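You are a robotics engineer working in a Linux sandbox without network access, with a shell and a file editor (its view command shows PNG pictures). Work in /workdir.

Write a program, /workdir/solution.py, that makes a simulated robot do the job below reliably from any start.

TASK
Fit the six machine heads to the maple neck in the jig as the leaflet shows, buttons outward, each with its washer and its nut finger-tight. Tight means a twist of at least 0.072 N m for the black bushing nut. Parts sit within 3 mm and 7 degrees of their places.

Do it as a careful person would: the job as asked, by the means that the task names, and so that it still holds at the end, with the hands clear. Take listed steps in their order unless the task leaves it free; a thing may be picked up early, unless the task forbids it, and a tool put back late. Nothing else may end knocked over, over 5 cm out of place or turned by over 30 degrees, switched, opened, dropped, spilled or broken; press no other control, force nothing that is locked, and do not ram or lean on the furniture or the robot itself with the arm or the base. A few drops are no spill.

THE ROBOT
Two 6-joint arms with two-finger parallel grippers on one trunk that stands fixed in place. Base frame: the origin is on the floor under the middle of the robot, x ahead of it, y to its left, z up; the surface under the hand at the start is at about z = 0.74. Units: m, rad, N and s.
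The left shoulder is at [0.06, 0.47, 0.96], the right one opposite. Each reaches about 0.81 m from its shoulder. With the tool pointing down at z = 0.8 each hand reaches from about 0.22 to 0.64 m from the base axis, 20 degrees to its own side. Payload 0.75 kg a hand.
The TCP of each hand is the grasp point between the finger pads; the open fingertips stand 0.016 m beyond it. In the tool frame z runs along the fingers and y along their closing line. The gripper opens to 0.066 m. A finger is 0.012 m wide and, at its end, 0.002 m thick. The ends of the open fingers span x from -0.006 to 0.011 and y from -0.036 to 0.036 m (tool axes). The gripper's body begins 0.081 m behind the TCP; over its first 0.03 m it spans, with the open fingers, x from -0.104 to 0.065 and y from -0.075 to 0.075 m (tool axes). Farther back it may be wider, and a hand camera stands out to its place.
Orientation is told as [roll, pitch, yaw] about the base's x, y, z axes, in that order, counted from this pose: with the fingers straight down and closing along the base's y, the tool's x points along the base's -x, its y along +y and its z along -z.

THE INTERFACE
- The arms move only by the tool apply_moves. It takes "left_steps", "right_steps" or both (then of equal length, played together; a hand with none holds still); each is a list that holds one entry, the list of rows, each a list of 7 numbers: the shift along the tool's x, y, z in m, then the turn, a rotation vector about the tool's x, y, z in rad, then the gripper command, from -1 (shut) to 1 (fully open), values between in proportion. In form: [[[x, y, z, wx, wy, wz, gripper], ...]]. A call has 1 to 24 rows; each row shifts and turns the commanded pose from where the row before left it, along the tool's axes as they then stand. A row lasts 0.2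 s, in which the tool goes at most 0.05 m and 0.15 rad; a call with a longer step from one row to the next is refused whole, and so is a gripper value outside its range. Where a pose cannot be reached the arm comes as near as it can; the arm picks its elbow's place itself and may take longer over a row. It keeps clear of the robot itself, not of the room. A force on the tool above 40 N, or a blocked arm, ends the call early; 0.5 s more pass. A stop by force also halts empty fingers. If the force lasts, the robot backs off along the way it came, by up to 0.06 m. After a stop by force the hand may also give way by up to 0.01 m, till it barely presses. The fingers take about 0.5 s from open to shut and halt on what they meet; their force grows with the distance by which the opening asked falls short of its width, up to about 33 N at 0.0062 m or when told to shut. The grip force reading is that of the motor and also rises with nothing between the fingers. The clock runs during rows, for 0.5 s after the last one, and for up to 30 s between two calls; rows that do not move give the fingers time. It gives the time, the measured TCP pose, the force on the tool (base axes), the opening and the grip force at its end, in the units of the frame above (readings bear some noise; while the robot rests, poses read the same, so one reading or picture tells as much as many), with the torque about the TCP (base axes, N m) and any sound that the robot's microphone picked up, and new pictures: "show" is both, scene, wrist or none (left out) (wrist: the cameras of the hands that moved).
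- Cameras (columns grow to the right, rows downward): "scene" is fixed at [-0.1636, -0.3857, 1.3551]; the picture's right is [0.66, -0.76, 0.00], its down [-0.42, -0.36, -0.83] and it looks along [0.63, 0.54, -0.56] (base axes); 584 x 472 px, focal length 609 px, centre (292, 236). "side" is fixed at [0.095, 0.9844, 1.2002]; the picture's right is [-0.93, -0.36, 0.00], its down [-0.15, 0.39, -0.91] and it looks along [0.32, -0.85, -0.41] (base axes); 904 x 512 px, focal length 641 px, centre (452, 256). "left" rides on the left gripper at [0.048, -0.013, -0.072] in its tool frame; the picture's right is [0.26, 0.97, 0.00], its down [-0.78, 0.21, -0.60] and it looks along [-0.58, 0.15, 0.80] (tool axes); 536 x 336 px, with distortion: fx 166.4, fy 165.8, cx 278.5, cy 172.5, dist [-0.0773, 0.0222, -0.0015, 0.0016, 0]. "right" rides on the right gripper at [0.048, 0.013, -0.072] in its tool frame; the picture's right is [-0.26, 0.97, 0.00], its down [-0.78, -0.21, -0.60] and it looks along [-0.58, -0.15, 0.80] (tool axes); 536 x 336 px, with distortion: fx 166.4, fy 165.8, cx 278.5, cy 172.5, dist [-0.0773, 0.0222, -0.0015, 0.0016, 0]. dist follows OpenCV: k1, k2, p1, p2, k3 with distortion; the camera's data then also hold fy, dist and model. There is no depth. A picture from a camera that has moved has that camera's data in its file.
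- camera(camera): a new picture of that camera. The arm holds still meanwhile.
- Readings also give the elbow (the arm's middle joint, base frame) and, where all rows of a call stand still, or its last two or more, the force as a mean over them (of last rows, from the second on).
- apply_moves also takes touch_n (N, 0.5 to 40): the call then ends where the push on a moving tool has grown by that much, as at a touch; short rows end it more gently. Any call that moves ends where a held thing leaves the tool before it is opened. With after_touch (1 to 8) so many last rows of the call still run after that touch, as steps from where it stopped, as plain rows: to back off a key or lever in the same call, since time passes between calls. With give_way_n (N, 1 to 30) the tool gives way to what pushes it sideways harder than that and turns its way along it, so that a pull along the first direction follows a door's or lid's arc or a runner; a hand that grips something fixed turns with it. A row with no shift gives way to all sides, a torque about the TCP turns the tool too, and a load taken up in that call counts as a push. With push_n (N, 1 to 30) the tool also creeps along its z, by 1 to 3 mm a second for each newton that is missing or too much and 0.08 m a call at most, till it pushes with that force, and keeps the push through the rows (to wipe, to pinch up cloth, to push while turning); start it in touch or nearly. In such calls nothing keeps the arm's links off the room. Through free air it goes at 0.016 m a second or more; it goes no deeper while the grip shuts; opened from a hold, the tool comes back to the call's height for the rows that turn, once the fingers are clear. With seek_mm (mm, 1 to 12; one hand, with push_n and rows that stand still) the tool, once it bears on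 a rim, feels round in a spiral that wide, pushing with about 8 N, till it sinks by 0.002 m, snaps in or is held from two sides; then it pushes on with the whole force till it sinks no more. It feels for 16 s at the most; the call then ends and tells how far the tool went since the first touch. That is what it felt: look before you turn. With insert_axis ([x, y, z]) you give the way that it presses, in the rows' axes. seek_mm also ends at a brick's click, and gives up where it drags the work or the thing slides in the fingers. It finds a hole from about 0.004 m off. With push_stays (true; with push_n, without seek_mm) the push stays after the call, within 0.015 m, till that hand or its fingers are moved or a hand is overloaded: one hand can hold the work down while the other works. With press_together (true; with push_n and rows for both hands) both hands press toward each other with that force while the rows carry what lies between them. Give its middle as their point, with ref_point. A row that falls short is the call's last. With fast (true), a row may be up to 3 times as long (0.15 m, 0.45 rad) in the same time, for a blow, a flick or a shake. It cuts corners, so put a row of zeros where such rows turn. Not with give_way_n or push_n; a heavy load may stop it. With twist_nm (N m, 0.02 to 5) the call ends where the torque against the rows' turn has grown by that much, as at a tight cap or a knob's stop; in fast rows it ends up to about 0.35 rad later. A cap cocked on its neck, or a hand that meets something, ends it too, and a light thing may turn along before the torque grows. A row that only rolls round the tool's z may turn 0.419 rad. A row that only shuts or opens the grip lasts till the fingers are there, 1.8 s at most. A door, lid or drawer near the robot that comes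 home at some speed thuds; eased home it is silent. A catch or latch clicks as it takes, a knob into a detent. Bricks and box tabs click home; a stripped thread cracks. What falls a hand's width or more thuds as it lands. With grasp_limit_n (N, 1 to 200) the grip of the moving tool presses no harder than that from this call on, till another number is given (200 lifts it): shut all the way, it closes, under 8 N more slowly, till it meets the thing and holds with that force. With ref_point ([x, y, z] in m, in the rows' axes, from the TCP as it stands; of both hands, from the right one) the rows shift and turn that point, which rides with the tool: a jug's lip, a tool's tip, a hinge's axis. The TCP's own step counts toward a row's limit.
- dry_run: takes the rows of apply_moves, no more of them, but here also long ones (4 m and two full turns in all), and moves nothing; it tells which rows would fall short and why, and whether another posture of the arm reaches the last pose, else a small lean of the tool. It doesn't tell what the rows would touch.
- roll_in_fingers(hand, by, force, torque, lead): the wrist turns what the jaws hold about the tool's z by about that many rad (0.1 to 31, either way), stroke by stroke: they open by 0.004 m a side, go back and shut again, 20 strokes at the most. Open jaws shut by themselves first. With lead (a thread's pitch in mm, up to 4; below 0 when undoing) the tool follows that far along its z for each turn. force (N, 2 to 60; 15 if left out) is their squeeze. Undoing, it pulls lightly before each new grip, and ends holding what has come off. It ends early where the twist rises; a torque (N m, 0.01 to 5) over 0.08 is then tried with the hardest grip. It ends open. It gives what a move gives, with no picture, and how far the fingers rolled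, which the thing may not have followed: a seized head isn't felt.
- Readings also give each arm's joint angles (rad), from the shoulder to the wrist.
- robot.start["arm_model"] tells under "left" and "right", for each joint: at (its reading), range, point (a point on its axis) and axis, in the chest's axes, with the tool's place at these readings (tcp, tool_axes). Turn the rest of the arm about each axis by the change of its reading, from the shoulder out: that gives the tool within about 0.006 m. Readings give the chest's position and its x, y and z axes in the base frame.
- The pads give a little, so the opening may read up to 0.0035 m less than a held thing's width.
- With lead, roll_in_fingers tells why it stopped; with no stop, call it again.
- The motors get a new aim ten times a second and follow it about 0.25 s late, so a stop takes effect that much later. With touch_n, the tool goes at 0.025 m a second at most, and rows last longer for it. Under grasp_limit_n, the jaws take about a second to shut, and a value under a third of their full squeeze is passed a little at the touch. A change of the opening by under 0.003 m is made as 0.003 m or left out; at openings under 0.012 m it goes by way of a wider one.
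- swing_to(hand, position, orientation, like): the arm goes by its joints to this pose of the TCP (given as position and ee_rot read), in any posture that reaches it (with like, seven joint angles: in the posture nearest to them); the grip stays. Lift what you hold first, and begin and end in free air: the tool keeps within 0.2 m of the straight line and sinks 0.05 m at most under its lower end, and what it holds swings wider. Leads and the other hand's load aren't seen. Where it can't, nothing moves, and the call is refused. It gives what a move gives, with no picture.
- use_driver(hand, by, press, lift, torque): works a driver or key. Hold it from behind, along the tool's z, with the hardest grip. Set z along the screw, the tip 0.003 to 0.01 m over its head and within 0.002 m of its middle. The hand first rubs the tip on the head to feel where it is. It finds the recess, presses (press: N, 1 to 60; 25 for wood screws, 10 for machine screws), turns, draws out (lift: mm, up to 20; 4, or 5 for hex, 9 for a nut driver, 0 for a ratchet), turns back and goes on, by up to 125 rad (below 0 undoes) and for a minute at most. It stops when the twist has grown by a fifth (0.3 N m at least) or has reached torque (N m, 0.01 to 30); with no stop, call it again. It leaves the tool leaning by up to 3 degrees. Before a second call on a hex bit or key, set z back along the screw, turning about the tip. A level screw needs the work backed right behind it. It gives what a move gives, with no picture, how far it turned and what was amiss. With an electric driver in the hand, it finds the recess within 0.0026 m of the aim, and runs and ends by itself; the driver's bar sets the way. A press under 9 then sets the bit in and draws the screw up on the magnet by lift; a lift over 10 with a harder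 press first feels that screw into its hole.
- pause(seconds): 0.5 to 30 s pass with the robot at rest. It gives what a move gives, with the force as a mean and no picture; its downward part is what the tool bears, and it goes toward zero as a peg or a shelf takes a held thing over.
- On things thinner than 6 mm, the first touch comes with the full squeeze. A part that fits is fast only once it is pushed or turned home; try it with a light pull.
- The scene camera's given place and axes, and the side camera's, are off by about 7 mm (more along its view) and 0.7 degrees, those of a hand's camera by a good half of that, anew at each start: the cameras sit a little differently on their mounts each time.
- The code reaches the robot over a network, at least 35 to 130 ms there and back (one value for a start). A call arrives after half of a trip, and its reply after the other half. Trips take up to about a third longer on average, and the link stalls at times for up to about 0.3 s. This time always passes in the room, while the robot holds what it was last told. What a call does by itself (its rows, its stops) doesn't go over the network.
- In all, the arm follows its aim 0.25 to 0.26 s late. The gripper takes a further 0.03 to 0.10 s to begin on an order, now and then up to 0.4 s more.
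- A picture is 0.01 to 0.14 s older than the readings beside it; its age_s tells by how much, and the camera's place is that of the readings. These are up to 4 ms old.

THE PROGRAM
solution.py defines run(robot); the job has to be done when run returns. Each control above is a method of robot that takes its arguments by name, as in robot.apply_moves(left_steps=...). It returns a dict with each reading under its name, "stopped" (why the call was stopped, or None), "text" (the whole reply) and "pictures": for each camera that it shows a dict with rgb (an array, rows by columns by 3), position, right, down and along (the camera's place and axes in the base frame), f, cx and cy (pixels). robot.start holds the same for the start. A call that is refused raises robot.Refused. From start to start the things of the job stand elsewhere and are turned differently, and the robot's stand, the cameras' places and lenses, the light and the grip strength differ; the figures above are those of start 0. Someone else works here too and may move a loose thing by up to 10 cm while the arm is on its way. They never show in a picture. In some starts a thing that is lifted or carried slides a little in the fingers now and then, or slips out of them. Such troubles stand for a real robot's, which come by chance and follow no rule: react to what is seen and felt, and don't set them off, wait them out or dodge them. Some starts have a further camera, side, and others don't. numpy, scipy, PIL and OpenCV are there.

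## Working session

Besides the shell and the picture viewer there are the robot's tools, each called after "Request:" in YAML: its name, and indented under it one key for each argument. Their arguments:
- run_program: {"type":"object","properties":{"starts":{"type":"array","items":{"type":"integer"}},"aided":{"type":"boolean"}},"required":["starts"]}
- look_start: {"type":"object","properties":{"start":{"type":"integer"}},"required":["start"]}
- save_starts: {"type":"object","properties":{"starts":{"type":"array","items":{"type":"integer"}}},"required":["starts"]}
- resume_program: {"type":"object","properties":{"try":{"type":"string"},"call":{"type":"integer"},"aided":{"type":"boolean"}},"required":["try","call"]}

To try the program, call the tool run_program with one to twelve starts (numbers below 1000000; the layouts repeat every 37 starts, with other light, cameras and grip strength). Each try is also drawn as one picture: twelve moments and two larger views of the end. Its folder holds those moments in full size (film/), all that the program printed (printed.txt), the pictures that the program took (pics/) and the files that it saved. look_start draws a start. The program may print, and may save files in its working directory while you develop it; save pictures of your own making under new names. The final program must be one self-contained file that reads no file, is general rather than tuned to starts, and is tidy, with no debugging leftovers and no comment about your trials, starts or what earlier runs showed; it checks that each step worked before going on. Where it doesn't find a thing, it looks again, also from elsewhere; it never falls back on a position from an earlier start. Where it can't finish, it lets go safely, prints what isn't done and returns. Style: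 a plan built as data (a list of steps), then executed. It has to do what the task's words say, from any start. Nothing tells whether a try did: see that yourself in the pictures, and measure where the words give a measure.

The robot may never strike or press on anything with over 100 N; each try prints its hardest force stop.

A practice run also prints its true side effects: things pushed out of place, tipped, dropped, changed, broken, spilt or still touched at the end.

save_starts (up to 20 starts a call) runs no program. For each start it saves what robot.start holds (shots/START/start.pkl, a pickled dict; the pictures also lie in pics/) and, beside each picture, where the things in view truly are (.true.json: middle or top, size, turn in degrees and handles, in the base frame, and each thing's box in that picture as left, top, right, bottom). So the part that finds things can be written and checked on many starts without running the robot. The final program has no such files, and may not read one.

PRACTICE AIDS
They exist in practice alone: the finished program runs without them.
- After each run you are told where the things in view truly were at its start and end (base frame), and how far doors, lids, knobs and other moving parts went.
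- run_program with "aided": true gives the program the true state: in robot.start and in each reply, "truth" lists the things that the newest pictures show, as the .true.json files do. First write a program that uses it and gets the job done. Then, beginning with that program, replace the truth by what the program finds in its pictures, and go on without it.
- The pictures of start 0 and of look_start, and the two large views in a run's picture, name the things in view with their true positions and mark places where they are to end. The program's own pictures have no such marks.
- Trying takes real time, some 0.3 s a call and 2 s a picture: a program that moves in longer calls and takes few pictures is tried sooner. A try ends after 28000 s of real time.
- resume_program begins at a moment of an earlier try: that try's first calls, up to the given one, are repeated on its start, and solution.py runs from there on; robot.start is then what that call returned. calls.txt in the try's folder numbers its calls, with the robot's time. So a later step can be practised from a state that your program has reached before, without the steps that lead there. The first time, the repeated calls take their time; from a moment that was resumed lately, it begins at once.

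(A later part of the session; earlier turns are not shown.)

```bash
cd /workdir && sed -n 251,480p src/g_job.py
```

```text
            self.stand_astride(arm, part, goal)
        else:
            arm.move(goal(), stride=0.002, free=False)
        held = inverse(arm.pose) @ (frame(part.place * [1, 1, 0] + part.floor * UP, rot_z(part.yaw)) if kind is not HEAD else part.pose)
        width = arm.grip(0.0, force=grip.force)
        log('  gripped', mm(width), mm(held[:3, 3]), mm((inverse(arm.pose) @ part.pose)[:3, 3]))
        if abs(width - grip.width) > 2 * MM:
            arm.grip(grip.opening)
            self.misses.append((part.place.copy(), carry.heading))
            self.look_round(part.place)
            raise Setback(f"the fingers missed the {kind.name}")
        self.loose.remove(part)
        self.hand = (arm, part, frame(held[:3, 3] * [1, 0, 1], held[:3, :3]))
        if not flat and not part.floor:
            arm.move(shifted(arm.pose, 15 * MM * UP), stride=0.005, rest=3, look=True)
            self.insist(arm.seen())
        return frame(carry.target, rot_z(carry.turn + (yaw if kind is HEAD else part.yaw + wrap(carry.heading - hand_heading(arm.pose)))))

    def stand_astride(self, arm, part, goal):
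        """Set the fingertips down on both sides of a flat part; `goal` gives their pose for the part as it is last seen."""
        for attempt in range(3):
            if attempt:
                arm.move(shifted(goal(), 5 * MM * UP), stride=0.003)
            arm.settle(shifted(goal(), 4 * MM * UP), across=1.0 * MM, height=2.5 * MM, turn=2 * DEG, tries=3)
            self.touch_down(arm, goal(), look=True)
            view = arm.seen()
            found = fit_part([view], part, ON_BENCH * [0.25, 0.25, 0.2, 1, 1, 0.2], (2, 1.5, 1), finger_blocks(view))
            log('  near', mm(found.place - part.place), round(found.quality, 2))
            if found.quality > 0.6:
                part.pose = found.pose
            miss = (inverse(goal()) @ arm.pose)[:3, 3]
            if abs(miss[0]) < 1.6 * MM * -goal()[2, 2] and abs(miss[1]) < 2.5 * MM and arm.pose[2, 3] < goal()[2, 3] + 1.5 * MM:
                return

    def holds(self):
        arm, part, _ = self.hand
        return arm.width > GRIPS[part.kind.name].width - 3.6 * MM

    def check_grip(self):
        if not self.holds():
            raise Setback(f"the {self.hand[1].kind.name} slipped out of the fingers")

    def inspect(self, view):
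        """Tells whether the view shows the held part well; if so, takes its pose in the fingers from there."""
        self.check_grip()
        arm, part, held = self.hand
        best = in_fingers(view, part.kind, held)
        log('  in hand', mm(rot_z(-hand_heading(view.tips)) @ (best.pose - view.tips @ held)[:3, 3]), np.round(rotvec(view.tips[:3, :3].T @ best.pose[:3, :3] @ held[:3, :3].T) / DEG), round(best.quality, 2), mm(arm.width), mm(best.place), tru(arm, part.kind.name, best.place))
        if best.quality > 0.52:
            seen = inverse(view.tips) @ best.pose
            self.hand = (arm, part, frame(seen[:3, 3], held[:3, :3]) if part.kind is WASHER else seen)
        return best.quality > 0.52

    def insist(self, view):
        """Have the held part taken afresh if it does not show well; where that does not help, the light is at fault."""
        if not self.inspect(view) and self.count("slid", len(self.fitted)) % 3:
            raise Setback(f"the {self.hand[1].kind.name} does not sit well in the fingers")

    def holding_at(self, pose, rise=0.0):
        """The fingertips' pose that has the held part `rise` above `pose`."""
        return shifted(pose @ inverse(self.hand[2]), rise * UP)

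    def carried(self):
        return self.hand[0].pose @ self.hand[2]

    def headroom(self, goal):
        """The least height at which the held part goes to the fingertip pose `goal`; it would roll or topple if it fell far."""
        (arm, part, held), ground = self.hand, self.ground()
        points = np.vstack([hand_points(0.02), *blocks_of(Part(part.kind, held))])
        for height in GRIPS[part.kind.name].lowest + np.array([0.03, 0.048, 0.076]):
            end = arm.solve(self.within_reach(arm, at_height(goal, height)))
            if end is not None:
                way = arm.arc(end, height)
                way = np.linspace([arm.q, *way[:-1]], way, 4).reshape(-1, 6)
                poses = [at_height(pose, max(height, pose[2, 3]) - 0.014) for pose in map(arm.pose_at, way)]
                if not any(ground.crowding(apply(pose, points)) for pose in poses):
                    return height
        return TRAVEL_HEIGHT

    def bring(self, pose):
        """Carry the held part to `pose`, keeping low as far as the jig's side; gives a view of it there."""
        arm, goal = self.hand[0], self.holding_at(pose)
        if self.carried()[0, 3] < KERB_X + 0.03 < pose[0, 3]:
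            kerb = frame([KERB_X, *goal[1:3, 3]], goal[:3, :3])
            kerb = at_height(kerb, self.headroom(kerb))
            if kerb[2, 3] < TRAVEL_HEIGHT and arm.solve(kerb) is not None:
                self.travel(arm, kerb, height=kerb[2, 3])
                self.check_grip()
        view = self.snap(arm, goal, height=self.headroom(goal))
        self.check_grip()
        return view

    def let_go(self, pose):
        self.check_grip()
        (arm, part, _), self.hand = self.hand, None
        arm.grip(GRIPS[part.kind.name].opening)
        return Part(part.kind, pose, 1.0)

    def lay_down(self, pose, wary=True):
        """Set the held part on the bench; where it may hang lower than known, the hand feels its way down."""
        arm, part, _ = self.hand
        sure = self.inspect(self.bring(shifted(pose, (0.04 if part.kind is HEAD else 0.02) * UP)))
        clear = 0.03 if part.kind is HEAD and not sure else 6 * MM
        arm.move(self.holding_at(pose, clear + 2 * MM), stride=0.005)
        self.touch_down(arm, self.holding_at(pose), clear - 4 * MM)
        arm.follow([arm.q], free=False)
        rise = (self.carried() - pose)[2, 3]
        if wary and rise > 4 * MM:
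            self.taken_spots.append(pose[:3, 3])
            raise Setback(f"the {part.kind.name} does not come down on the bench")
        self.loose.append(self.let_go(frame(self.carried()[:3, 3] * [1, 1, 0], rot_z(heading_of(self.carried()[:, 0])))))
        self.rise(arm, 0.075)
        if not sure or rise > 2.5 * MM or pose[2, 2] < np.cos(5 * DEG):
            self.look_round(pose[:3, 3])

    def put_aside(self):
        """Lay the held part on a free spot: about upright where the hand can tip it so far, or else so that the next grip can."""
        def cost(laid):
            total = min(grip_cost(arm, kind, self.holding_at(laid.pose), ground), 30 + strain(arm, self.holding_at(laid.pose)))
            total += min(ground.crowding(footprint(kind, laid.pose)), 20)
            if laid.leans and kind is HEAD:
                onward = grip_pose(kind, foothold(laid), laid.yaw + np.pi, RIGHTING_TILT)
                return total + 15 + min(10, *(grip_cost(each, kind, onward, ground) for each in self.arms))
            return total + 8 * np.arccos(min(1.0, laid.pose[2, 2]))

        (arm, part, held), ground, kind = self.hand, self.ground(), self.hand[1].kind
        attitudes = [axes for tilt in np.arange(-36, 49, 6) * DEG if (axes := hand_axes(0.0, tilt) @ held[:3, :3])[2, 2] > np.cos(26 * DEG)]
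        options = itertools.product(self.free_spots(kind, ground), HEADINGS[::2], [*attitudes, part.pose[:3, :3]])
        self.lay_down(min((Part(kind, resting(kind, rot_z(yaw) @ axes, spot)) for spot, yaw, axes in options), key=cost).pose, wary=False)

    def recover(self):
        """After a setback: put down what is held, let go of anything else, and look for what has fallen."""
        if self.trail:
            self.take_neck_back()
        if self.hand and self.holds():
            self.put_aside()
        for arm in self.arms:
            if not arm.opening:
                arm.grip(np.clip(arm.width + 0.012, NUT_OPENING, FULL_OPENING))
        if self.hand:
            (arm, part, _), self.hand = self.hand, None
            place = arm.pose[:3, 3]
            log('LOST', part.kind.name, mm(place), tru(arm, part.kind.name, place))
            self.doubts += part.kind is HEAD
            for index, post in enumerate(POSTS):
                if part.kind is not HEAD and apart(place, post) < 8 * MM:
                    self.fitted.setdefault((part.kind.name, index), Part(part.kind, frame(post + THREAD_START * UP)))
            self.look_round(place)

    def stand_clear(self):
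        for arm in sorted(self.arms, key=lambda arm: -arm.pose[2, 3]):
            arm.grip(max(arm.opening, NUT_OPENING))
            self.park(arm)

    # Machine heads.

    def sight_seat(self, seat, view):
        """See that the held head has not slid; gives the seat where the arm's readings have it."""
        arm, _, held = self.hand
        seat = shifted(seat, apply(inverse(self.register(view)), seat[:3, 3]) - seat[:3, 3])
        seen = fit_part([view], Part(HEAD_ON_PLATE, view.tips @ held), np.r_[[0.4 * MM] * 3, [0.01] * 3], (2, 1.5, 1), hidden_by=finger_blocks(view))
        log('  at seat', mm(seat[:3, 3]), round(seen.quality, 2), mm((inverse(view.tips) @ seen.pose - held)[:3, 3]), mm(arm.width), tru(arm, 'head', seen.place))
        if seen.quality < 0.25:
            raise Setback("the machine head has slid in the fingers")
        return seat

    def lower_head(self, seat):
        """Work the held head into its pocket, down to the floor."""
        def sunk():
            log('   ', mm(untwist(inverse(seat) @ self.carried()) * [1, 1, 1, .0573, .0573, .0573]), np.round(arm.efforts(), 1), tru(arm, 'head', seat[:3, 3]))
            return self.carried()[2, 3] < seat[2, 3] + 1.3 * MM

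        arm = self.hand[0]
        for radius, turn in ((2.0 * MM, 0.0), (2.0 * MM, 1.5 * DEG), (3.0 * MM, -1.5 * DEG)):
            aim = seat @ frame(axes=rot_z(turn))
            arm.move(self.holding_at(aim, 7.5 * MM), stride=0.004)
            arm.settle(self.holding_at(aim, 6.5 * MM), across=0.4 * MM, height=1.5 * MM, turn=0.7 * DEG, tries=10)
            sunk()
            arm.move(self.holding_at(aim, -0.5 * MM), stride=0.0015, free=False)
            if sunk():
                return
            drift = np.clip((self.carried() - aim)[:3, 3] * [1, 1, 0], -2.5 * MM, 2.5 * MM)
            arm.stir(self.holding_at(aim, -0.5 * MM), aim[:3, 3], spiral(radius) - drift)
            sunk()
            arm.move(self.holding_at(aim, -1.5 * MM), stride=0.002, free=False)
            if sunk():
                return
        raise Setback("the machine head does not go into its pocket")

    def check_heads(self):
        """Look at the plate with both hands; a head that is not down in its pocket counts as loose again."""
        swing = 0.5 * ((self.doubts % 3) - 1)
        views = [self.look_at(PLATE_TOP * UP, 0.17, swing, arm) for arm in sorted(self.arms, key=lambda arm: arm in self.parked)]
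        for view in views:
            self.register(view)

        def shows(model, seat):
            others = [block for head in self.fitted.values() if head.pose is not seat for block in blocks_of(head)]
            quality = fit_part(views, Part(model, seat), np.r_[0.4 * MM, 0.4 * MM, 0.1 * MM, 0.003, 0.003, 0.02], (2, 1.5, 1), hidden_by=others).quality
            log('  shows', model.name, mm(seat[:2, 3]), round(quality, 2), tru(views[-1].arm, 'head', seat[:3, 3] * [1.7, 1, 3])) if quality < 0.85 else 0
            return quality > 0.63

        amiss = [key for key, head in self.fitted.items() if not shows(HEAD_IN_POCKET, head.pose)]
        for key in amiss:
            seat = self.fitted[key].pose
            head = best_of([(views, Part(HEAD_ON_PLATE, seat @ way)) for way in MISSEATED], np.r_[2 * MM, 2 * MM, MM, 0.04, 0.04, 0.1], 6 * MM)
            log('  amiss', key, mm(untwist(inverse(seat) @ head.pose)), round(head.quality, 2))
            if head.quality > SURE and (head.place[2] > POCKET_FLOOR + MM or head.pose[2, 2] < np.cos(4 * DEG)):
                del self.fitted[key]
                self.loose.append(Part(HEAD, head.pose, head.quality, head.place[2]))
            elif shows(EMPTY_POCKET, seat):
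                del self.fitted[key]
                self.look_round(seat[:3, 3])
        self.doubts = (self.doubts + 1) * bool(amiss)
        if amiss:
            raise Setback("a machine head does not sit in its pocket")

    def seat_head(self, rank):
        """The pockets are filled from the farthest to the nearest, so that no hand has to reach over a post."""
        index = sorted(range(len(SEATS)), key=lambda k: -np.linalg.norm(POSTS[k] - self.nearer(POSTS[k]).root))[rank]
        if (HEAD.name, index) not in self.fitted:
            seat, ground = SEATS[index], self.ground(*[part for part in self.loose if part.floor > RAIL_TOP + 2 * MM])
            self.fetch(HEAD, seat, {arm: grip_costs(arm, HEAD, seat[:3, 3], ground) for arm in self.arms})
            self.lower_head(self.sight_seat(seat, self.bring(shifted(seat, 0.032 * UP))))
            self.fitted[HEAD.name, index], self.doubts = self.let_go(seat), 1
        if self.doubts:
            self.check_heads()
```

```bash
cd /workdir && cat src/h_neck.py src/i_posts.py src/j_run.py
```

```text
    # The neck is too heavy for an outstretched arm, so one end of it always stays propped.

    def find_neck(self, views):
        """Tells whether the views show the neck: on the bench, with its heel on the rest, or on the machine heads."""
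        def guesses():
            for height in (0.0, POST_TOP, 0.02, 0.04) if self.neck else (0.0,):
                score, pose = spot_neck(views, np.arange(-0.12, 0.33, 2 * MM), np.arange(-0.4, 0.4, 2 * MM), height)
                tip, prop = apply(pose, [[0, NECK_TIP, 0], [0, (REST_FRONT - pose[1, 3]) / pose[1, 1], 0]])
                if score > 0.5:
                    yield lying(tip, prop * [1, 1, 0] + REST_TOP * (abs(prop[0]) < 0.045) * UP, NECK_TIP)
                if not height and len(self.fitted) >= len(POSTS):
                    yield NECK_HOME

        for guess in guesses():
            neck = fit_neck(views, guess, np.r_[5 * MM, 5 * MM, (2 if guess[2, 3] < 0.01 else 6) * MM, 0.005, 0.02, 0.05])
            log('neck', mm(guess[:3, 3]), mm(untwist(neck.pose)), round(neck.quality, 2))
            if neck.quality > 0.65:
                self.neck = neck
                return True
        return False

    def neck_is_down(self):
        return self.neck is not None and np.linalg.norm(self.neck.place - NECK_HOME[:3, 3]) < 4 * MM

    def look_for_neck(self):
        places = [apply(self.neck.pose, [-0.02, 0.03, 0])] * bool(self.neck) + [np.array([0.1, y, 0]) for y in (0.05, -0.08, 0.18)]
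        if not any(self.find_neck([self.look_at(place, 0.22, arm=self.arms[0] if place[1] > 0 else None)]) for place in places):
            raise Setback("the neck is not in sight")

    def grasp_neck(self, arm, hold):
        view = self.snap(arm, shifted(self.neck.pose @ hold, 0.045 * UP), FULL_OPENING)
        seen = fit_part([view], self.neck, np.r_[5 * MM, 5 * MM, 2 * MM, 0.002, 0.002, 0.01], (8, 6, 4, 3, 2), axes=self.neck.pose[:3, :3], trace=neck_outlines)
        log('hover', mm(untwist(inverse(self.neck.pose @ frame(hold[:3, 3])) @ seen.pose @ frame(hold[:3, 3]))), round(seen.quality, 2))
        if seen.quality < 0.5:
            raise Setback("the neck is not where it was")
        self.neck.pose = shifted(self.neck.pose, (seen.pose @ hold - self.neck.pose @ hold)[:3, 3] * [1, 1, 0.5])
        goal = self.neck.pose @ hold
        arm.move(shifted(goal, 25 * MM * UP), stride=0.005)
        arm.settle(shifted(goal, 25 * MM * UP), across=1.5 * MM, height=5 * MM, turn=2 * DEG, tries=4)
        arm.move(shifted(goal, 8 * MM * UP), stride=0.004)
        arm.move(goal, stride=0.002, free=False)
        astride = arm.pose[2, 3] < goal[2, 3] + 6 * MM
        width = arm.grip(0.0, force=200) if astride else 0.0
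        log('gripped', mm(width), mm(arm.pose[:3, 3] - goal[:3, 3]))
        if not 0.036 < width < 0.06:
            self.release_neck(arm)
            raise Setback("the fingers missed the neck")

    def carry_neck(self, arm, hold, pose, prop, stride=0.008, free=True):
        self.trail.append((arm.pose, arm.load))
        arm.load = borne(hold[1, 3], prop)
        arm.move(pose @ hold, stride=stride, free=free)
        log('  carried', mm(arm.pose[:3, 3] - (pose @ hold)[:3, 3]), mm(rotvec(arm.pose[:3, :3] @ (pose @ hold)[:3, :3].T)), np.round(arm.efforts(), 1), round(np.linalg.norm(arm.reply['left_ft_force'])), mm(arm.width))
        if np.linalg.norm((arm.pose - pose @ hold)[:3, 3]) > 0.014 or arm.width < 0.036:
            raise Setback("the neck did not follow")

    def take_neck_back(self):
        """Go back the way that the neck has come, unless the posts are in its holes, and let it go."""
        arm, self.doubts, self.neck.quality = self.arms[0], 1, 0.0
        threaded = apart(self.neck.place, NECK_HOME[:3, 3]) < 6 * MM and self.neck.place[2] < POST_TOP - 6 * MM
        for pose, load in self.trail[::-1]:
            if arm.width > 0.036 and not threaded:
                with contextlib.suppress(Setback):
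                    arm.move(pose, stride=0.008)
                arm.load = load
        self.release_neck(arm)

    def release_neck(self, arm):
        arm.load, self.trail = 0.0, []
        arm.move(arm.pose)
        arm.grip(FULL_OPENING)
        self.rise(arm, 0.1)

    def move_neck(self, course_of, spots, pitches):
        arm = self.arms[0]
        hold = best_hold(arm, self.ground(self.neck), spots, pitches, course_of(self.neck.pose))
        self.grasp_neck(arm, hold)
        for pose, prop, _ in course_of(self.neck.pose)[1:]:
            self.carry_neck(arm, hold, pose, prop)
        self.neck.pose = pose
        self.release_neck(arm)

    def uncover_heads(self):
        """Where the neck has come to lie on the machine heads without going down over them, lay it beside the plate."""
        if self.neck and not self.neck.quality:
            self.look_for_neck()
        if self.neck_is_down():
            self.doubts = 0
        elif self.neck and self.neck.place[0] < 0.08 and self.neck.place[2] > 0.012:
            self.move_neck(aside_course, *HEADSTOCK_HOLDS)
            self.doubts = 1

    def heel_rests(self):
        self.look_for_neck()
        return abs(apply(self.neck.pose, [0, REST_BACK - self.neck.place[1], 0])[0]) < 0.025

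    def draw_heel_in(self):
        """Where the heel lies too far out to be gripped, hook its far edge and draw it nearer."""
        for _ in range(3):
            heel = apply(self.neck.pose, [0, 0.5, 0]) * [1, 1, 0]
            if heel[0] - self.arms[0].root[0] > 0.655:
                self.drag(heel + [0.04, 0, 0.016], np.array([HEEL_LANE - 0.008 - heel[0], 0, 0]), self.ground(self.neck))
                self.look_for_neck()

    def rest_heel(self):
        if not self.neck_is_down() and not self.heel_rests():
            self.draw_heel_in()
            self.move_neck(heel_course, (0.44, 0.48, 0.52), np.arange(0, 41, 8))
            if not self.heel_rests():
                raise Setback("the heel is not on the rest")

    def watch_headstock(self, hold, first):
        """Find the carried neck with the other hand's camera; gives the `hold` on it, rolled but little from the `first`."""
        arm, eye = self.arms
        view, guess = eye.look(), arm.pose @ inverse(hold)
        spread = np.r_[8 * MM, 8 * MM, 8 * MM, 0.01, 0.03, 0.03]
        best = Part(NECK, guess)
        for x, y in itertools.product((0, -4 * MM, 4 * MM, -9 * MM, 9 * MM), repeat=2):
            seen = fit_part([view], Part(NECK, shifted(guess, [x, y, 0])), spread, (5, 4, 3, 2, 1.5), trace=functools.partial(neck_outlines, reach=0.15))
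            best = max(best, seen, key=lambda part: part.quality)
            if best.quality > 0.75:
                break
        log('  seen', mm(untwist(best.pose)), 'expected', mm(best.place - guess[:3, 3]), round(best.quality, 2), tru(eye, 'neck', best.place))
        if best.quality < 0.45:
            raise Setback("the headstock is not in sight")
        self.neck, hold = best, inverse(best.pose) @ arm.pose
        roll = rotvec(hold[:3, :3] @ first[:3, :3].T)[1]
        return frame(axes=rot_y(np.clip(roll, -2 * DEG, 2 * DEG) - roll)) @ hold

    def lower_neck(self):
        """Lift the headstock over the posts and thread it down, while the other hand's camera watches."""
        arm, eye = self.arms
        if self.neck_is_down():
            return
        self.grasp_neck(arm, best_hold(arm, self.ground(self.neck), *HEADSTOCK_HOLDS, headstock_course(self.neck.pose)))
        self.trail.append((arm.pose, 0.0))
        hold = first = inverse(self.neck.pose) @ arm.pose
        self.travel(eye, self.vantage(eye, np.array([0.01, 0.0, 0.075]), 0.18, -0.5, aside=0.15), 4 * MM, height=0.15, yields=False)
        for pose, prop, _ in headstock_course(self.neck.pose)[1:]:
            self.carry_neck(arm, hold, pose, prop)
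            if abs(pose[0, 3]) < 0.01:
                hold = self.watch_headstock(hold, first)
        for height in (0.07, 0.066, 0.066, 0.056, 0.05, 0.04, 0.03, 0.021):
            pose = lying([0, 0, height], [apply(self.neck.pose, [0, REST_BACK, 0])[0], REST_BACK, REST_TOP])
            self.carry_neck(arm, hold, pose, REST_BACK, stride=0.003, free=height > POST_TOP)
            if height > POST_TOP:
                arm.settle(pose @ hold, across=0.6 * MM, height=2 * MM, turn=0.5 * DEG, tries=4)
            for radius in (1.5 * MM, 2.5 * MM, None):
                hold = self.watch_headstock(hold, first)
                if height > POST_TOP or self.neck.place[2] < max(height, REST_TOP) + 4.5 * MM:
                    break
                if radius is None:
                    raise Setback("the posts do not enter the holes")
                log('  shake', height)
                arm.move(*[shifted(pose @ hold, radius * along(t) - 2 * MM * UP) for t in np.linspace(0, 4 * np.pi, 20)], pose @ hold, free=False)
        self.neck = Part(NECK, NECK_HOME, 1.0)
        self.release_neck(arm)

    def align_neck(self):
        """See that the neck lies down on the heads, and nudge its heel to the middle of the rest."""
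        arm = self.arms[0]
        for _ in range(4):
            views = [self.look_at([0, y, WASHER_SEAT], 0.19) for y in (0.0, 0.22, 0.45)]
            neck = fit_neck(views, NECK_HOME, np.r_[4 * MM, 4 * MM, 3 * MM, 0.005, 0.01, 0.03])
            middle = apply(neck.pose, [0, 0.24, 0])
            log('aligned?', mm(untwist(neck.pose)), mm(middle), round(neck.quality, 2), tru(views[-1].arm, 'neck', middle))
            self.neck, straight = neck, lying(neck.place, [0, REST_BACK, REST_TOP])
            if neck.quality < 0.6 or not self.neck_is_down():
                neck.quality = 0.0
                raise Setback("the neck does not lie on the machine heads")
            if abs(middle[0]) < 1.5 * MM:
                self.neck = Part(NECK, NECK_HOME, 1.0)
                return
            hold = best_hold(arm, self.ground(neck), (0.4, 0.44, 0.48), np.arange(0, 41, 8), [(neck.pose, 0.0, False), (straight, 0.0, False)])
            self.grasp_neck(arm, hold)
            goal = shifted(arm.pose, ((straight - neck.pose) @ hold)[:3, 3] * [1, 0, 0])
            arm.move(goal, stride=0.002)
            arm.settle(goal, across=1.0 * MM, height=3 * MM, turn=2 * DEG, tries=5)
            self.release_neck(arm)
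        raise Setback("the heel does not stay in the middle of the rest")

    # Washers and nuts.

    def post_costs(self, kind, index, height):
        """For each arm, the cost of each tilt and heading of the hand with a part `height` up the post."""
        ground = self.ground(*[self.fitted.get((each.name, index)) for each in (HEAD, WASHER, NUT)])
        return {arm: grip_costs(arm, kind, POSTS[index] + height * UP, ground) for arm in self.arms}

    def slip_over(self, pose):
        """Pass the held ring over the post at `pose` and centre it there, clear above the threaded sleeve."""
        arm = self.hand[0]
        self.insist(self.bring(shifted(pose, (POST_TOP + 17 * MM) * UP)))
        for _ in range(3):
            arm.swoop(self.holding_at(pose, POST_TOP - MM), 8 * MM, 3.5 * MM)
            log('  over', mm((self.carried() - pose)[:3, 3]), np.round(arm.efforts(), 1), tru(arm, self.hand[1].kind.name, self.carried()[:3, 3]))
            arm.settle(self.holding_at(pose, ROUND_POST), across=0.45 * MM, height=2 * MM, turn=1.0 * DEG, tries=6)
            log('  centred', mm((self.carried() - pose)[:3, 3]), np.round(arm.efforts(), 1), mm(arm.width), tru(arm, self.hand[1].kind.name, self.carried()[:3, 3]))
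            self.check_grip()
            if self.carried()[2, 3] < POST_TOP - 2 * MM:
                return
            arm.move(self.holding_at(pose, POST_TOP + 16 * MM), stride=0.004)
            self.insist(arm.look())
        raise Setback("the post does not go through the hole")

    def seen_on_post(self, view, kind, index, height, doubt=0.3 * MM):
        """The part as the view shows it about `height` up the post."""
        shaft = [prism(ring(4.5), height / MM + kind.height / MM, 47.5) + POSTS[index], prism(ring(3.0), 47.5, 59) + POSTS[index]]
        spread = np.r_[0.7 * MM, 0.7 * MM, doubt, 0.02, 0.02, 0.3]
        tries = [fit_part([view], Part(kind, frame(POSTS[index] + height * UP, rot_z(yaw))), spread, (2, 1.5, 1), hidden_by=shaft * (kind is WASHER))
                 for yaw in ((0.0, 0.35, 0.7) if kind is NUT else (0.0,))]
        part = max(tries, key=lambda part: part.quality)
        log('  on post', kind.name, mm(part.place - POSTS[index]), round(part.yaw / DEG), round(part.quality, 2), tru(view.arm, kind.name, part.place))
        return part

    def press_washer(self, index):
        """Work a washer that hangs on the sleeve's shoulder down with the half-shut fingers; gives the arm and how low they came."""
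        turn = self.count("press", index)
        costs = {arm: costs + (turn > 1) * 0.8 * np.abs(wrap(HEADINGS - 2.0 * turn)) for arm, costs in self.post_costs(NUT, index, TURNING_HEIGHT).items()}
        arm = min(self.arms, key=lambda arm: costs[arm].min())
        i, j = np.unravel_index(costs[arm].argmin(), costs[arm].shape)
        pose = grip_pose(WASHER, POSTS[index] + NUT_SEAT * UP, HEADINGS[j], TILTS[i])
        self.travel(arm, shifted(pose, 0.026 * UP), 12.5 * MM, height=0.07)
        arm.swoop(shifted(pose, 7 * MM * UP), 9 * MM, 2 * MM)
        self.touch_down(arm, pose, arm.pose[2, 3] - pose[2, 3])
        for radius in (1.5 * MM, 2.5 * MM):
            if arm.pose[2, 3] > pose[2, 3] + 1.8 * MM:
                arm.stir(shifted(pose, (arm.pose - pose)[2, 3] * UP), POSTS[index] + THREAD_START * UP, spiral(radius, 2), PUSH)
                self.touch_down(arm, pose, arm.pose[2, 3] - pose[2, 3])
        rise = (arm.pose - pose)[2, 3]
        log('  pressed', round(TILTS[i] / DEG), round(HEADINGS[j] / DEG), mm((arm.pose - pose)[:3, 3]), np.round(arm.efforts(), 1), tru(arm, 'washer', pose[:3, 3]))
        arm.move(shifted(pose, 0.012 * UP), stride=0.003, free=False)
        arm.opening = GRIPS[WASHER.name].opening
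        self.rise(arm, 0.075)
        return arm, rise

    def fit_washer(self, index):
        def lies_flat(view, quality):
            return self.seen_on_post(view, WASHER, index, WASHER_SEAT + 0.5 * MM).quality > quality

        seat = frame(POSTS[index] + WASHER_SEAT * UP)
        if (WASHER.name, index) not in self.fitted:
            axes = self.fetch(WASHER, seat, self.post_costs(WASHER, index, ROUND_POST - 3 * MM))
            arm = self.hand[0]
            self.slip_over(frame(POSTS[index], axes))
            self.fitted[WASHER.name, index] = self.let_go(seat)
            self.rise(arm, 0.075)
            if lies_flat(arm.look(), 0.7):
                return
        arm, rise = self.press_washer(index)
        if lies_flat(arm.look(), 0.7 if rise > 2.2 * MM else 0.5):
            return
        if rise > 2.2 * MM:
            raise Setback("the washer hangs on the sleeve")
        if not any(lies_flat(self.look_at(seat[:3, 3], 0.13, swing), 0.5) for swing in (-0.7, 0.7)):
            del self.fitted[WASHER.name, index]
            self.look_round(seat[:3, 3])
            raise Setback("the washer is not on its post")

    def start_nut(self, index):
        """Set a nut on the sleeve and give it its first turn, bearing down."""
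        if (NUT.name, index) in self.fitted:
            return
        poses = self.post_costs(NUT, index, THREAD_START - 2 * MM)
        strokes = {arm: np.array([stroke_costs(costs, steps) + 6 / steps for steps in START_STEPS]) for arm, costs in poses.items()}
        axes = self.fetch(NUT, frame(POSTS[index] + NUT_SEAT * UP), {arm: costs.min(0) for arm, costs in strokes.items()})
        arm, first = self.hand[0], frame(POSTS[index], axes)
        hand = self.holding_at(first)
        stroke = START_STEPS[strokes[arm][:, tilt_index(hand), np.abs(wrap(HEADINGS - hand_heading(hand))).argmin()].argmin()] * NOTCH
        way = [first @ frame(axes=rot_z(-turn)) for turn in np.linspace(0, stroke, 2 + int(stroke / 0.08))]
        self.slip_over(first)
        arm.grip(0.0, force=TIGHTENING_GRIP)
        where = lambda: (mm((self.carried() - first)[:3, 3]), np.round(arm.efforts(), 1), mm(arm.width), tru(arm, 'nut', self.carried()[:3, 3]))
        arm.swoop(self.holding_at(first, THREAD_START + MM), 6 * MM, 1.5 * MM)
        log('  down', *where())
        arm.stir(self.holding_at(first, THREAD_START), POSTS[index] + THREAD_START * UP, spiral(1.3 * MM, 2)[::-1], TOUCH)
        log('  stirred', *where())
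        self.check_grip()
        turn = [self.holding_at(pose, THREAD_START) for pose in way]
        self.fitted[NUT.name, index], self.hand = Part(NUT, shifted(way[-1], (THREAD_START - stroke * LEAD) * UP)), None
        arm.move(*turn, free=False, force=PUSH)
        log('  turned', round(stroke / DEG), mm((arm.pose - turn[-1])[:3, 3]), np.round(arm.efforts(), 1), mm(arm.width), tru(arm, 'nut', turn[-1][:3, 3]))
        arm.grip(NUT_OPENING)

    def stroke_nut(self, nut, strokes, warily):
        """Go back, grip the nut and turn it; tells what the fingers felt. Near its seat it is turned notch by notch."""
        arm, start = strokes.arm, to_flats(strokes.heading, nut)
        start = max(0.0, start) if start < strokes.length - 2 * NOTCH else 0.0
        arm.move(*strokes.sweep(nut, start), free=False)
        miss = mm((arm.pose - strokes.pose(nut, start))[:3, 3])
        arm.settle(strokes.pose(nut, start), across=1.5 * MM, height=1.8 * MM, turn=2 * DEG, tries=6)
        miss2 = mm((arm.pose - strokes.pose(nut, start))[:3, 3])
        widths = [arm.grip(0.0, force=TIGHTENING_GRIP)]
        if widths[0] < ACROSS_FLATS - 1.5 * MM:
            log('  nothing', miss2, mm(widths))
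            arm.grip(NUT_OPENING)
            return "nothing"
        free_run = start + (nut.place[2] - NUT_SEAT - 0.55 * MM) / LEAD * (not warily)
        ends = np.linspace(start, strokes.length, 1 + round((strokes.length - start) / NOTCH))[1:]
        for end in ends[(ends > free_run) | (ends == ends[-1])]:
            arm.move(*strokes.sweep(nut, end), free=False, force=TOUCH if nut.place[2] > NUT_SEAT + 2.5 * MM else TOUCH / 2)
            widths.append(arm.width)
            if (ride := widths[-1] - min(widths)) > RIDE:
                break
        log(f'  {(THREAD_START - nut.place[2]) * 1000:.2f}', round(start / DEG), round(end / DEG), miss, miss2, mm((arm.pose - strokes.pose(nut, end))[:3, 3]), mm(widths)[:1], mm(widths)[1:][-4:], arm.reply[arm.side + '_torque'][2], tru(arm, 'nut', nut.place))
        arm.grip(NUT_OPENING)
        askew, stopped = wrap(strokes.heading - start - nut.yaw, NUT.period), ride > RIDE and min(widths) < ACROSS_FLATS + 1.3 * MM
        if stopped or min(widths) < ACROSS_FLATS + 0.45 * MM:
            turned = end - start - askew - stopped * (widths[-1] - ACROSS_FLATS) / NUT.radius
        else:
            turned = end - start + 3 * NOTCH * (abs(askew) < NOTCH)
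        nut.pose = nut.pose @ frame(-turned * LEAD * UP, rot_z(-turned))
        return "stop" if stopped else "flats" if widths[0] < ACROSS_FLATS + 0.45 * MM else "corners"

    def tighten_nut(self, index):
        """Turn the nut down until the fingers, twice running, ride up from its flats; that takes twice the twist that is asked for."""
        nut = self.fitted[NUT.name, index]
        clear, grazing = (self.post_costs(NUT, index, TURNING_HEIGHT + lift) for lift in (0.0, 2.5 * MM))
        poses = {arm: np.minimum(clear[arm], grazing[arm] + 3.0) for arm in self.arms}
        lowest, felt = min(nut.place[2], NUT_SEAT) - 2.5 * MM, []
        while nut.place[2] > lowest and felt[-2:] != ["stop"] * 2 and felt[-3:] != ["nothing"] * 3 and len(felt) < 120:
            if not felt or felt[-1] == "corners" and nut.place[2] < NEARLY_HOME:
                strokes = best_strokes(poses, POSTS[index], nut)
                self.travel(strokes.arm, shifted(strokes.pose(nut, 0.0), 0.025 * UP), NUT_OPENING, height=0.068)
                strokes.arm.move(strokes.pose(nut, 0.0), stride=0.004)
            felt.append(self.stroke_nut(nut, strokes, warily="stop" in felt[-2:]))
        self.rise(strokes.arm, 0.075)
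        view = strokes.arm.look()
        low, high = (self.seen_on_post(view, NUT, index, height, 0.7 * MM) for height in (NUT_SEAT + 0.4 * MM, THREAD_START))
        if high.quality > max(0.6, low.quality + 0.15):
            nut.pose = high.pose
            raise Setback("the nut has not gone down the thread")
        if felt[-1] == "nothing" and low.quality < 0.5:
            del self.fitted[NUT.name, index]
            self.look_round(POSTS[index])
        if felt[-2:] != ["stop"] * 2:
            raise Setback("the nut is not tight on its washer")


# ------------------------------------------------------------------------------------------------ the plan

Step = namedtuple("Step", "stage what action arguments", defaults=((),))
PLACES = range(len(POSTS))
PLAN = [Step("jig", "find the jig", Job.find_jig),
        Step("jig", "calibrate the arms on the jig", Job.calibrate),
        Step("parts", "find the parts", Job.survey),
        Step("room", "make room round the jig", Job.make_room),
        Step("neck", "keep the neck off the plate", Job.uncover_heads),
        *[Step("neck", f"seat machine head {k + 1}", Job.seat_head, (k,)) for k in PLACES],
        Step("neck", "refine the calibration", Job.recalibrate),
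        Step("neck", "lay the heel on its rest", Job.rest_heel),
        Step("neck", "lower the neck over the posts", Job.lower_neck),
        Step("neck", "align the neck", Job.align_neck),
        *[Step(f"washer {k + 1}", f"fit washer {k + 1}", Job.fit_washer, (k,)) for k in PLACES],
        *[Step(f"nut {k + 1}", f"{verb} nut {k + 1}", action, (k,))
          for k in PLACES for verb, action in (("start", Job.start_nut), ("tighten", Job.tighten_nut))]]
ATTEMPTS = 8


def attempt(job, what, action, *arguments):
    """Tells whether the action went through."""
    try:
        action(job, *arguments)
    except (Setback, job.robot.Refused) as trouble:
        print(f"{what}: {trouble}")
        return False
    return True


def carry_out(job, plan):
    """Go through the plan; after a setback, take it up again where that step's stage begins. Gives the steps left undone."""
    at, setbacks = 0, Counter()
    while at < len(plan):
        step = plan[at]
        if attempt(job, step.what, step.action, *step.arguments):
            at += 1
            continue
        setbacks[step.what] += 1
        if not any(attempt(job, "recover", Job.recover) for _ in range(3)) or setbacks[step.what] == ATTEMPTS:
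            break
        at = [each.stage for each in plan].index(step.stage)
    return plan[at:]


def run(robot):
    job = Job(robot)
    undone = carry_out(job, PLAN)
    attempt(job, "stand clear", Job.stand_clear)
    print("Not done: " + ", ".join(step.what for step in undone) if undone else "All six machine heads are fitted.")
```

```bash
cd /workdir && cat devtools.py && for s in 11 17 36; do grep -a '^\[.*==' runs/030_start$s/printed.txt | sed 's/^\[[^]]*\] *//' | tr '\n' ';' | cut -c1-1500; echo; done; head -5 runs/030_start11/calls.txt; ls runs/030_start11 | head -20
```

```text
from scipy.optimize import least_squares
import pickle, time, os, sys, traceback
np.set_printoptions(precision=1, suppress=True, linewidth=200)
class FakeRobot:
    def __init__(self, start): self.start = start
def mm(v): return np.round(np.asarray(v) * 1000, 1).tolist()
def dump_view(v): return dict(rgb=v.rgb.astype(np.uint8), focal=v.focal, centre=v.centre, dist=v.dist, side=v.arm.side, q=v.q, width=v.width, pose=v.pose, tips=v.tips)
def load_view(d, arms=None):
    v = View.__new__(View); v.__dict__.update(d); v.arm = arms[d['side']] if arms else None; return v
class Recorder:
    """wraps the robot, logs every call and reply"""
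    def __init__(self, robot):
        self._r, self.start, self.Refused, self.n, self.last = robot, robot.start, robot.Refused, 0, robot.start
        self._f = open('log.pkl', 'wb'); pickle.dump(('start', {}, dict(robot.start)), self._f)
    def __getattr__(self, name):
        def call(**kw):
            r = getattr(self._r, name)(**kw); self.n += 1; self.last = r; self.kw = kw; r['real'] = time.time()
            pickle.dump((name, kw, dict(r)), self._f); self._f.flush(); return r
        return call
def read_log(path):
    out = []
    with open(path + '/log.pkl', 'rb') as f:
        while True:
            try: out.append(pickle.load(f))
            except EOFError: return out
class Replay:
    class Refused(Exception): pass
    def __init__(self, path):
        self.log = read_log(path); self.last = self.start = self.log[0][2]; self.n = 0
    def __getattr__(self, name):
        def call(**kw):
            self.n += 1
            if self.n >= len(self.log): raise SystemExit('end of log')
            assert self.log[self.n][0] == name, (self.n, name)
            self.last = self.log[self.n][2]; return self.last
        return call
def things(reply):
    T = reply['truth']; return T['things'] if isinstance(T, dict) else T
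def dev_cell(robot, cal='/workdir/v/cal0.pkl'):
    c = Cell(robot)
    for a, (e, b) in zip(c.arms, pickle.load(open(cal, 'rb'))): a.errors, a.base = e, b
    return c
def true_of(c, T, word, near):
    t = min((t for t in T if word in t['name']), key=lambda t: np.hypot(*(np.array(t['centre'][:2]) - near)))
    return apply(c.arms[0].base, np.array(t['centre']) + [.0007, .0015, .0008]), t['yaw'] * DEG
ROBOT=[None]
def log(*a): print(f"[{getattr(ROBOT[0],'n',0)}]",*a)
def record(robot):
    if not isinstance(robot,Replay): robot=Recorder(robot)
    ROBOT[0]=robot; return robot
def save_state(job,name,quiet=False):
    d=dict(cal=[(a.errors,a.base,a.lead,a.opening) for a in job.arms],loose=[(p.kind.name,p.pose,p.floor) for p in job.loose],fitted={k:p.pose for k,p in job.fitted.items()},neck=job.neck and job.neck.pose,parked=[a.side for a in job.parked],model=job.robot.start['arm_model'],n=ROBOT[0].n)
    pickle.dump(d,open(name+".pkl","wb"));quiet or log("saved",name)
def load_state(robot,path):
    d=pickle.load(open(path,'rb'));robot.start.setdefault('arm_model',d['model']);job=Job(robot);K={k.name:k for k in(HEAD,WASHER,NUT)}
    for a,c in zip(job.arms,d['cal']):a.errors,a.base,a.lead,a.opening=c
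    job.loose=[Part(K[k],p,0,*f) for k,p,*f in d["loose"]];job.fitted={k:Part(K[k[0]],p) for k,p in d['fitted'].items()};job.neck=None if d['neck'] is None else Part(NECK,d['neck']);job.parked={a for a in job.arms if a.side in d['parked']}
    return job
def run_views(path,state):
    L=read_log(path);d=pickle.load(open(state,'rb'));R=FakeRobot(L[0][2]);R.start.setdefault('arm_model',d['model']);arms={};V={}
    for s,c in zip(('left','right'),d['cal']):
        a=Arm(R,s);a.errors,a.base=c[:2];arms[s]=a
    for n,(name,kw,r) in enumerate(L):
        if n and r.get('pictures') and 'left_position' in r:
            for s in r['pictures']:
                if s in arms: arms[s].read(r);V[n]=View(r['pictures'][s],arms[s])
    return V,L
def draw(view,parts,centre=None,half=40,scale=5,hidden_by=(),trace=None):
    c=view.project(parts[0].place if centre is None else centre).round().astype(int)
    pad=cv2.copyMakeBorder(view.rgb.astype(np.uint8),half*3,half*3,half*3,half*3,cv2.BORDER_CONSTANT);x0,y0=np.clip(c,-half,[536+half,336+half])+half*2
    im=cv2.resize(pad[y0:y0+2*half,x0:x0+2*half],None,fx=scale,fy=scale,interpolation=cv2.INTER_CUBIC)
    for part,col in zip(parts,[(255,0,0),(0,255,0),(0,0,255),(255,0,255),(0,255,255),(255,255,0)]*3):
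        for _,_,px,_ in (trace or outlines)(view,part.kind.pieces,part.pose,hidden_by):
            for p in px: cv2.circle(im,tuple(np.round((p-c+half+.5)*scale-.5).astype(int).tolist()),1,col,-1)
    return im
def tru(arm,word,near,r=None,off=(.0007,.0045,.0003)):
    r=r or arm.reply
    try:T=[t for t in things(r) if word in t['name']]
    except Exception: return None
    if not T:return None
    t=min(T,key=lambda t:np.linalg.norm(apply(arm.base,np.array(t['centre'])+off)-near))
    return mm(apply(arm.base,np.array(t['centre'])+off)),t['yaw'],t['tilt']

def dump_views(views):
    try:
        n=getattr(ROBOT[0],'n',0)
        if isinstance(ROBOT[0],Recorder): pickle.dump([dump_view(v) for v in views],open(f'views{n}.pkl','wb'))
    except Exception as e: print('dump',e)
== find the jig 0 real 0;== calibrate the arms on the jig 22 real 16;== find the parts 108 real 83;== make room round the jig 155 real 207;== keep the neck off the plate 217 real 241;== seat machine head 1 217 real 241;== seat machine head 2 277 real 273;== seat machine head 3 346 real 309;== seat machine head 4 416 real 347;== seat machine head 5 515 real 403;== seat machine head 6 579 real 438;== refine the calibration 673 real 492;== lay the heel on its rest 673 real 492;== lower the neck over the posts 712 real 513;== align the neck 762 real 552;== fit washer 1 785 real 564;== recover 804 real 574;== fit washer 1 812 real 585;== recover 838 real 601;== fit washer 1 844 real 608;== fit washer 2 872 real 629;== fit washer 3 932 real 670;== fit washer 4 1014 real 727;== fit washer 5 1052 real 756;== recover 1091 real 787;== fit washer 5 1091 real 787;== fit washer 6 1137 real 816;== start nut 1 1178 real 843;== tighten nut 1 1232 real 890;== start nut 2 1295 real 971;== tighten nut 2 1340 real 1015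;== start nut 3 1400 real 1091;== tighten nut 3 1450 real 1137;== start nut 4 1507 real 1215;== tighten nut 4 1598 real 1297;== start nut 5 1657 real 1401;== tighten nut 5 1712 real 1455;== start nut 6 1781 real 1543;== tighten nut 6 1835 real 1606;== stand clear 2184 real 2440;

== find the jig 0 real 0;== calibrate the arms on the jig 23 real 15;== find the parts 101 real 74;== make room round the jig 149 real 188;== keep the neck off the plate 149 real 188;== seat machine head 1 149 real 188;== seat machine head 2 257 real 243;== seat machine head 3 354 real 299;== seat machine head 4 411 real 331;== seat machine head 5 504 real 380;== recover 576 real 426;== keep the neck off the plate 594 real 436;== seat machine head 5 594 real 436;== seat machine head 6 653 real 467;== refine the calibration 743 real 519;== lay the heel on its rest 743 real 520;== recover 773 real 536;== keep the neck off the plate 776 real 538;== refine the calibration 800 real 550;== lay the heel on its rest 800 real 550;== lower the neck over the posts 849 real 576;== align the neck 903 real 617;== fit washer 1 927 real 628;== recover 960 real 649;== fit washer 1 967 real 658;== fit washer 2 983 real 669;== recover 1006 real 691;== fit washer 2 1021 real 702;== recover 1084 real 741;== fit washer 2 1084 real 741;== fit washer 3 1126 real 773;== recover 1144 real 783;== fit washer 3 1146 real 784;== recover 1160 real 795;== fit washer 3 1160 real 795;== fit washer 4 1228 real 835;== recover 1261 real 856;== fit washer 4 1268 real 863;== fit washer 5 1282 real 874;== recover 1319 real 897;== fit washer 5 1319 real 897;== fit washer 6 1372 real 935;== start nut 1 1423 real 975;== tighten nut 1 1464 real 1019;== start nut 2 1527 real 1096;== tighten nut 2 1578 real 1149;== recov

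== find the jig 0 real 0;== calibrate the arms on the jig 24 real 18;== find the parts 98 real 78;== make room round the jig 144 real 189;== keep the neck off the plate 144 real 189;== seat machine head 1 144 real 189;== seat machine head 2 237 real 240;== seat machine head 3 304 real 275;== seat machine head 4 379 real 314;== seat machine head 5 440 real 348;== seat machine head 6 495 real 378;== refine the calibration 564 real 414;== lay the heel on its rest 564 real 415;== lower the neck over the posts 609 real 438;== align the neck 659 real 478;== fit washer 1 683 real 489;== fit washer 2 726 real 516;== recover 771 real 543;== fit washer 2 771 real 543;== fit washer 3 824 real 576;== recover 860 real 600;== fit washer 3 860 real 600;== fit washer 4 913 real 635;== fit washer 5 972 real 675;== fit washer 6 1025 real 716;== recover 1050 real 730;== fit washer 6 1058 real 740;== start nut 1 1094 real 769;== tighten nut 1 1150 real 816;== start nut 2 1220 real 900;== tighten nut 2 1271 real 949;== start nut 3 1643 real 1676;== tighten nut 3 1696 real 1735;== start nut 4 1762 real 1830;== tighten nut 4 1823 real 1904;== start nut 5 1877 real 2002;== tighten nut 5 1931 real 2079;== start nut 6 1999 real 2200;== tighten nut 6 2055 real 2316;== stand clear 2108 real 2496;

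1 2.0 s apply_moves
2 4.2 s apply_moves
3 8.3 s apply_moves
4 12.9 s apply_moves
5 17.0 s apply_moves
calls.txt
film
film.png
log.pkl
pics
printed.txt
solution.py
state1162.pkl
state1167.pkl
state117.pkl
state151.pkl
state198.pkl
state232.pkl
state278.pkl
state28.pkl
state299.pkl
state335.pkl
state341.pkl
state352.pkl
state356.pkl
```

```bash
cd /workdir && cat fake.py && cat t73.py
```

```text
"""control-flow smoke test with an ideal robot and ideal perception"""
import lib
from lib import *
from scipy.spatial.transform import Rotation
S=pickle.load(open('shots/0/start.pkl','rb'))
class Fake:
    class Refused(Exception):pass
    def __init__(s):
        s.start=S;s.arms={k:Arm(FakeRobot(S),k) for k in('left','right')};s.cmd={k:a.forward(a.q+a.lead) for k,a in s.arms.items()};s.last=dict(S);s.t=0;s.n=0;s.pics=0;s.want=.013
    def apply_moves(s,show=None,grasp_limit_n=None,**kw):
        r=dict(s.last);r['stopped']=None;r['pictures']={};s.n+=1
        for k,a in s.arms.items():
            rows=kw.get(k+'_steps')
            if rows:
                assert 1<=len(rows[0])<=24;before=s.cmd[k][2,3]
                for row in rows[0]:
                    assert np.linalg.norm(row[:3])<=.05 and np.linalg.norm(row[3:6])<=.15 and -1<=row[6]<=1,row
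                    s.cmd[k]=s.cmd[k]@twist(np.array(row[:6]))
                s.t+=.2*len(rows[0])+.6
                aim=a.backward(s.cmd[k]);aim=a.q+wrap(aim-a.q);J=s.job.arms[k=='right'];d,f=J.dead_band(a.q);q=np.clip(a.q,aim-d-f,aim-d+f)
                g=sys._getframe()
                while g:
                    if g.f_code.co_name=='touch_down':
                        p=J.pose_at(q);z=g.f_locals['goal'][2,3]
                        if p[2,3]<z:q=J.joints_for(shifted(p,(z-p[2,3])*UP))
                    if g.f_code.co_name in('start_nut','stroke_nut') and any(k in g.f_locals for k in('where','widths')):
                        p=J.pose_at(q);z=J.pose[2,3]
                        if p[2,3]<z and z<.05:q=J.joints_for(shifted(p,(z-p[2,3])*UP))
                    g=g.f_back
                a.q=q;T=a.forward(a.q)
                r[k+'_position']=T[:3,3].tolist();r[k+'_ee_rot']=Rotation.from_matrix(T[:3,:3]@FINGERS_DOWN).as_euler('xyz').tolist()
                q=np.zeros(7);q[JOINTS]=a.q;r[k+'_joint angles']=q.tolist();w=(row[6]+1)/2*.066
                r[k+'_gripper_width']=w if w>0 else s.width()
                if show:r['pictures'][k]=S['pictures'][k];s.pics+=1
        s.last=r;return r
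    def width(s):
        f=sys._getframe()
        while f:
            n=f.f_code.co_name
            if n=='pick_up':s.want=f.f_locals['grip'].width
            if n=='grasp_neck':s.want=.045
            if n=='stroke_nut':
                L=f.f_locals;return .0132+.001*(L['nut'].place[2]<.0403 and 'end' in L)
            f=f.f_back
        return s.want
def fake_job(jig,neck,parts):
    R=Fake();lib.ROBOT[0]=R;j=R.job=Job(R)
    for a in j.arms:a.base=frame([-jig[0],-jig[1],-.74])
    lib.fit_part=lambda views,part,*a,**k:Part(part.kind,part.pose,1.0,part.floor)
    lib.seek=lambda view,part,*a,**k:(1.,part.pose)
    lib.fit_plate=lambda *a,**k:None
    lib.fit_neck=lambda v,pose,s:Part(NECK,pose,1.)
    lib.likeness=lambda v,p,h:-np.linalg.norm(p.place-(v.tips@j.hand[2])[:3,3])
    lib.spot_neck=lambda *a:(1.,neck if j.neck is None else frame(j.neck.place*[1,1,0],rot_z(j.neck.yaw)))
    j.before=[];lib.find_parts=lambda *a:list(j.before or j.loose or parts)
    def look_round(place):
        j.before=list(j.loose)
        for p in j.before:
            if p.kind is HEAD and not p.leans:p.pose=frame(p.place*[1,1,0],rot_z(p.yaw))
        Job.look_round(j,place);j.before=[]
    def drag(start,way,ground):
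        Job.drag(j,start,way,ground)
        p=min(j.loose,key=lambda p:apart(p.place,start))
        if apart(p.place,start)<.03:p.pose=shifted(p.pose if p.kind is HEAD else frame(p.place*[1,1,0]),way)
        else:
            tip=apply(j.neck.pose,[0,NECK_TIP,0]);j.neck.pose=lying(tip,apply(j.neck.pose,[0,.5,0])+way,NECK_TIP)
    def let_go(pose):
        true=j.carried();part=Job.let_go(j,pose)
        if true[2,2]<.7:part.pose=true
        return part
    j.look_round,j.drag,j.let_go=look_round,drag,let_go
    return R,j
def drive(R,j,plan,extra=None):
    at=lib.attempt
    def attempt(job,what,*a):
        print('==',what,R.n,round(R.t),R.pics,round(time.process_time()))
        if extra:extra(what)
        return at(job,what,*a)
    lib.attempt=attempt
    try:print('UNDONE',[s.what for s in carry_out(j,plan)])
    finally:lib.attempt=at
    j.stand_clear();print('== end',R.n,round(R.t),R.pics)
if __name__=='__main__':
    d=pickle.load(open('runs/010_start0/surveyed.pkl','rb'));K={k.name:k for k in(HEAD,WASHER,NUT)}
    parts=[Part(K[k],p) for k,p in d['loose']]
    W=[p for p in parts if p.kind is WASHER];W[0].pose=frame([-.165,-.05,.008]);W[0].floor=.008;W[1].pose=frame([-.156,.05,.005],rot_y(.6))
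    H=[p for p in parts if p.kind is HEAD]
    for k in range(3):H[k].pose=resting(HEAD,rot_z(2.1*k)@TUMBLES[HEAD.name][k],H[k].place)
    R,j=fake_job((.463,-.045),frame([.128,-.014,0]),parts)
    def extra(what):
        if what=='fit washer 6':
            j.fetch(NUT,frame(POSTS[0]+NUT_SEAT*UP),j.post_costs(NUT,0,NUT_SEAT));j.recover()
    drive(R,j,PLAN[2:],extra)
"""exp.py on the fake robot"""
import fake,lib
from fake import *
d=pickle.load(open('runs/010_start0/surveyed.pkl','rb'));K={k.name:k for k in(HEAD,WASHER,NUT)}
R,j=fake_job((.463,-.045),frame([.128,-.014,0]),[Part(K[k],p) for k,p in d['loose']])
os.chdir('/tmp/smoke');rec=lib.record(R)
for a in j.arms:a.robot=rec
j.robot=rec;lib.record=lambda r:rec;lib.Job=type('J',(lib.Job,),dict(__new__=lambda c,r:j));lib.PLAN=lib.PLAN[2:]
exec(open('/workdir/exp.py').read(),lib.__dict__);lib.run(rec)
```

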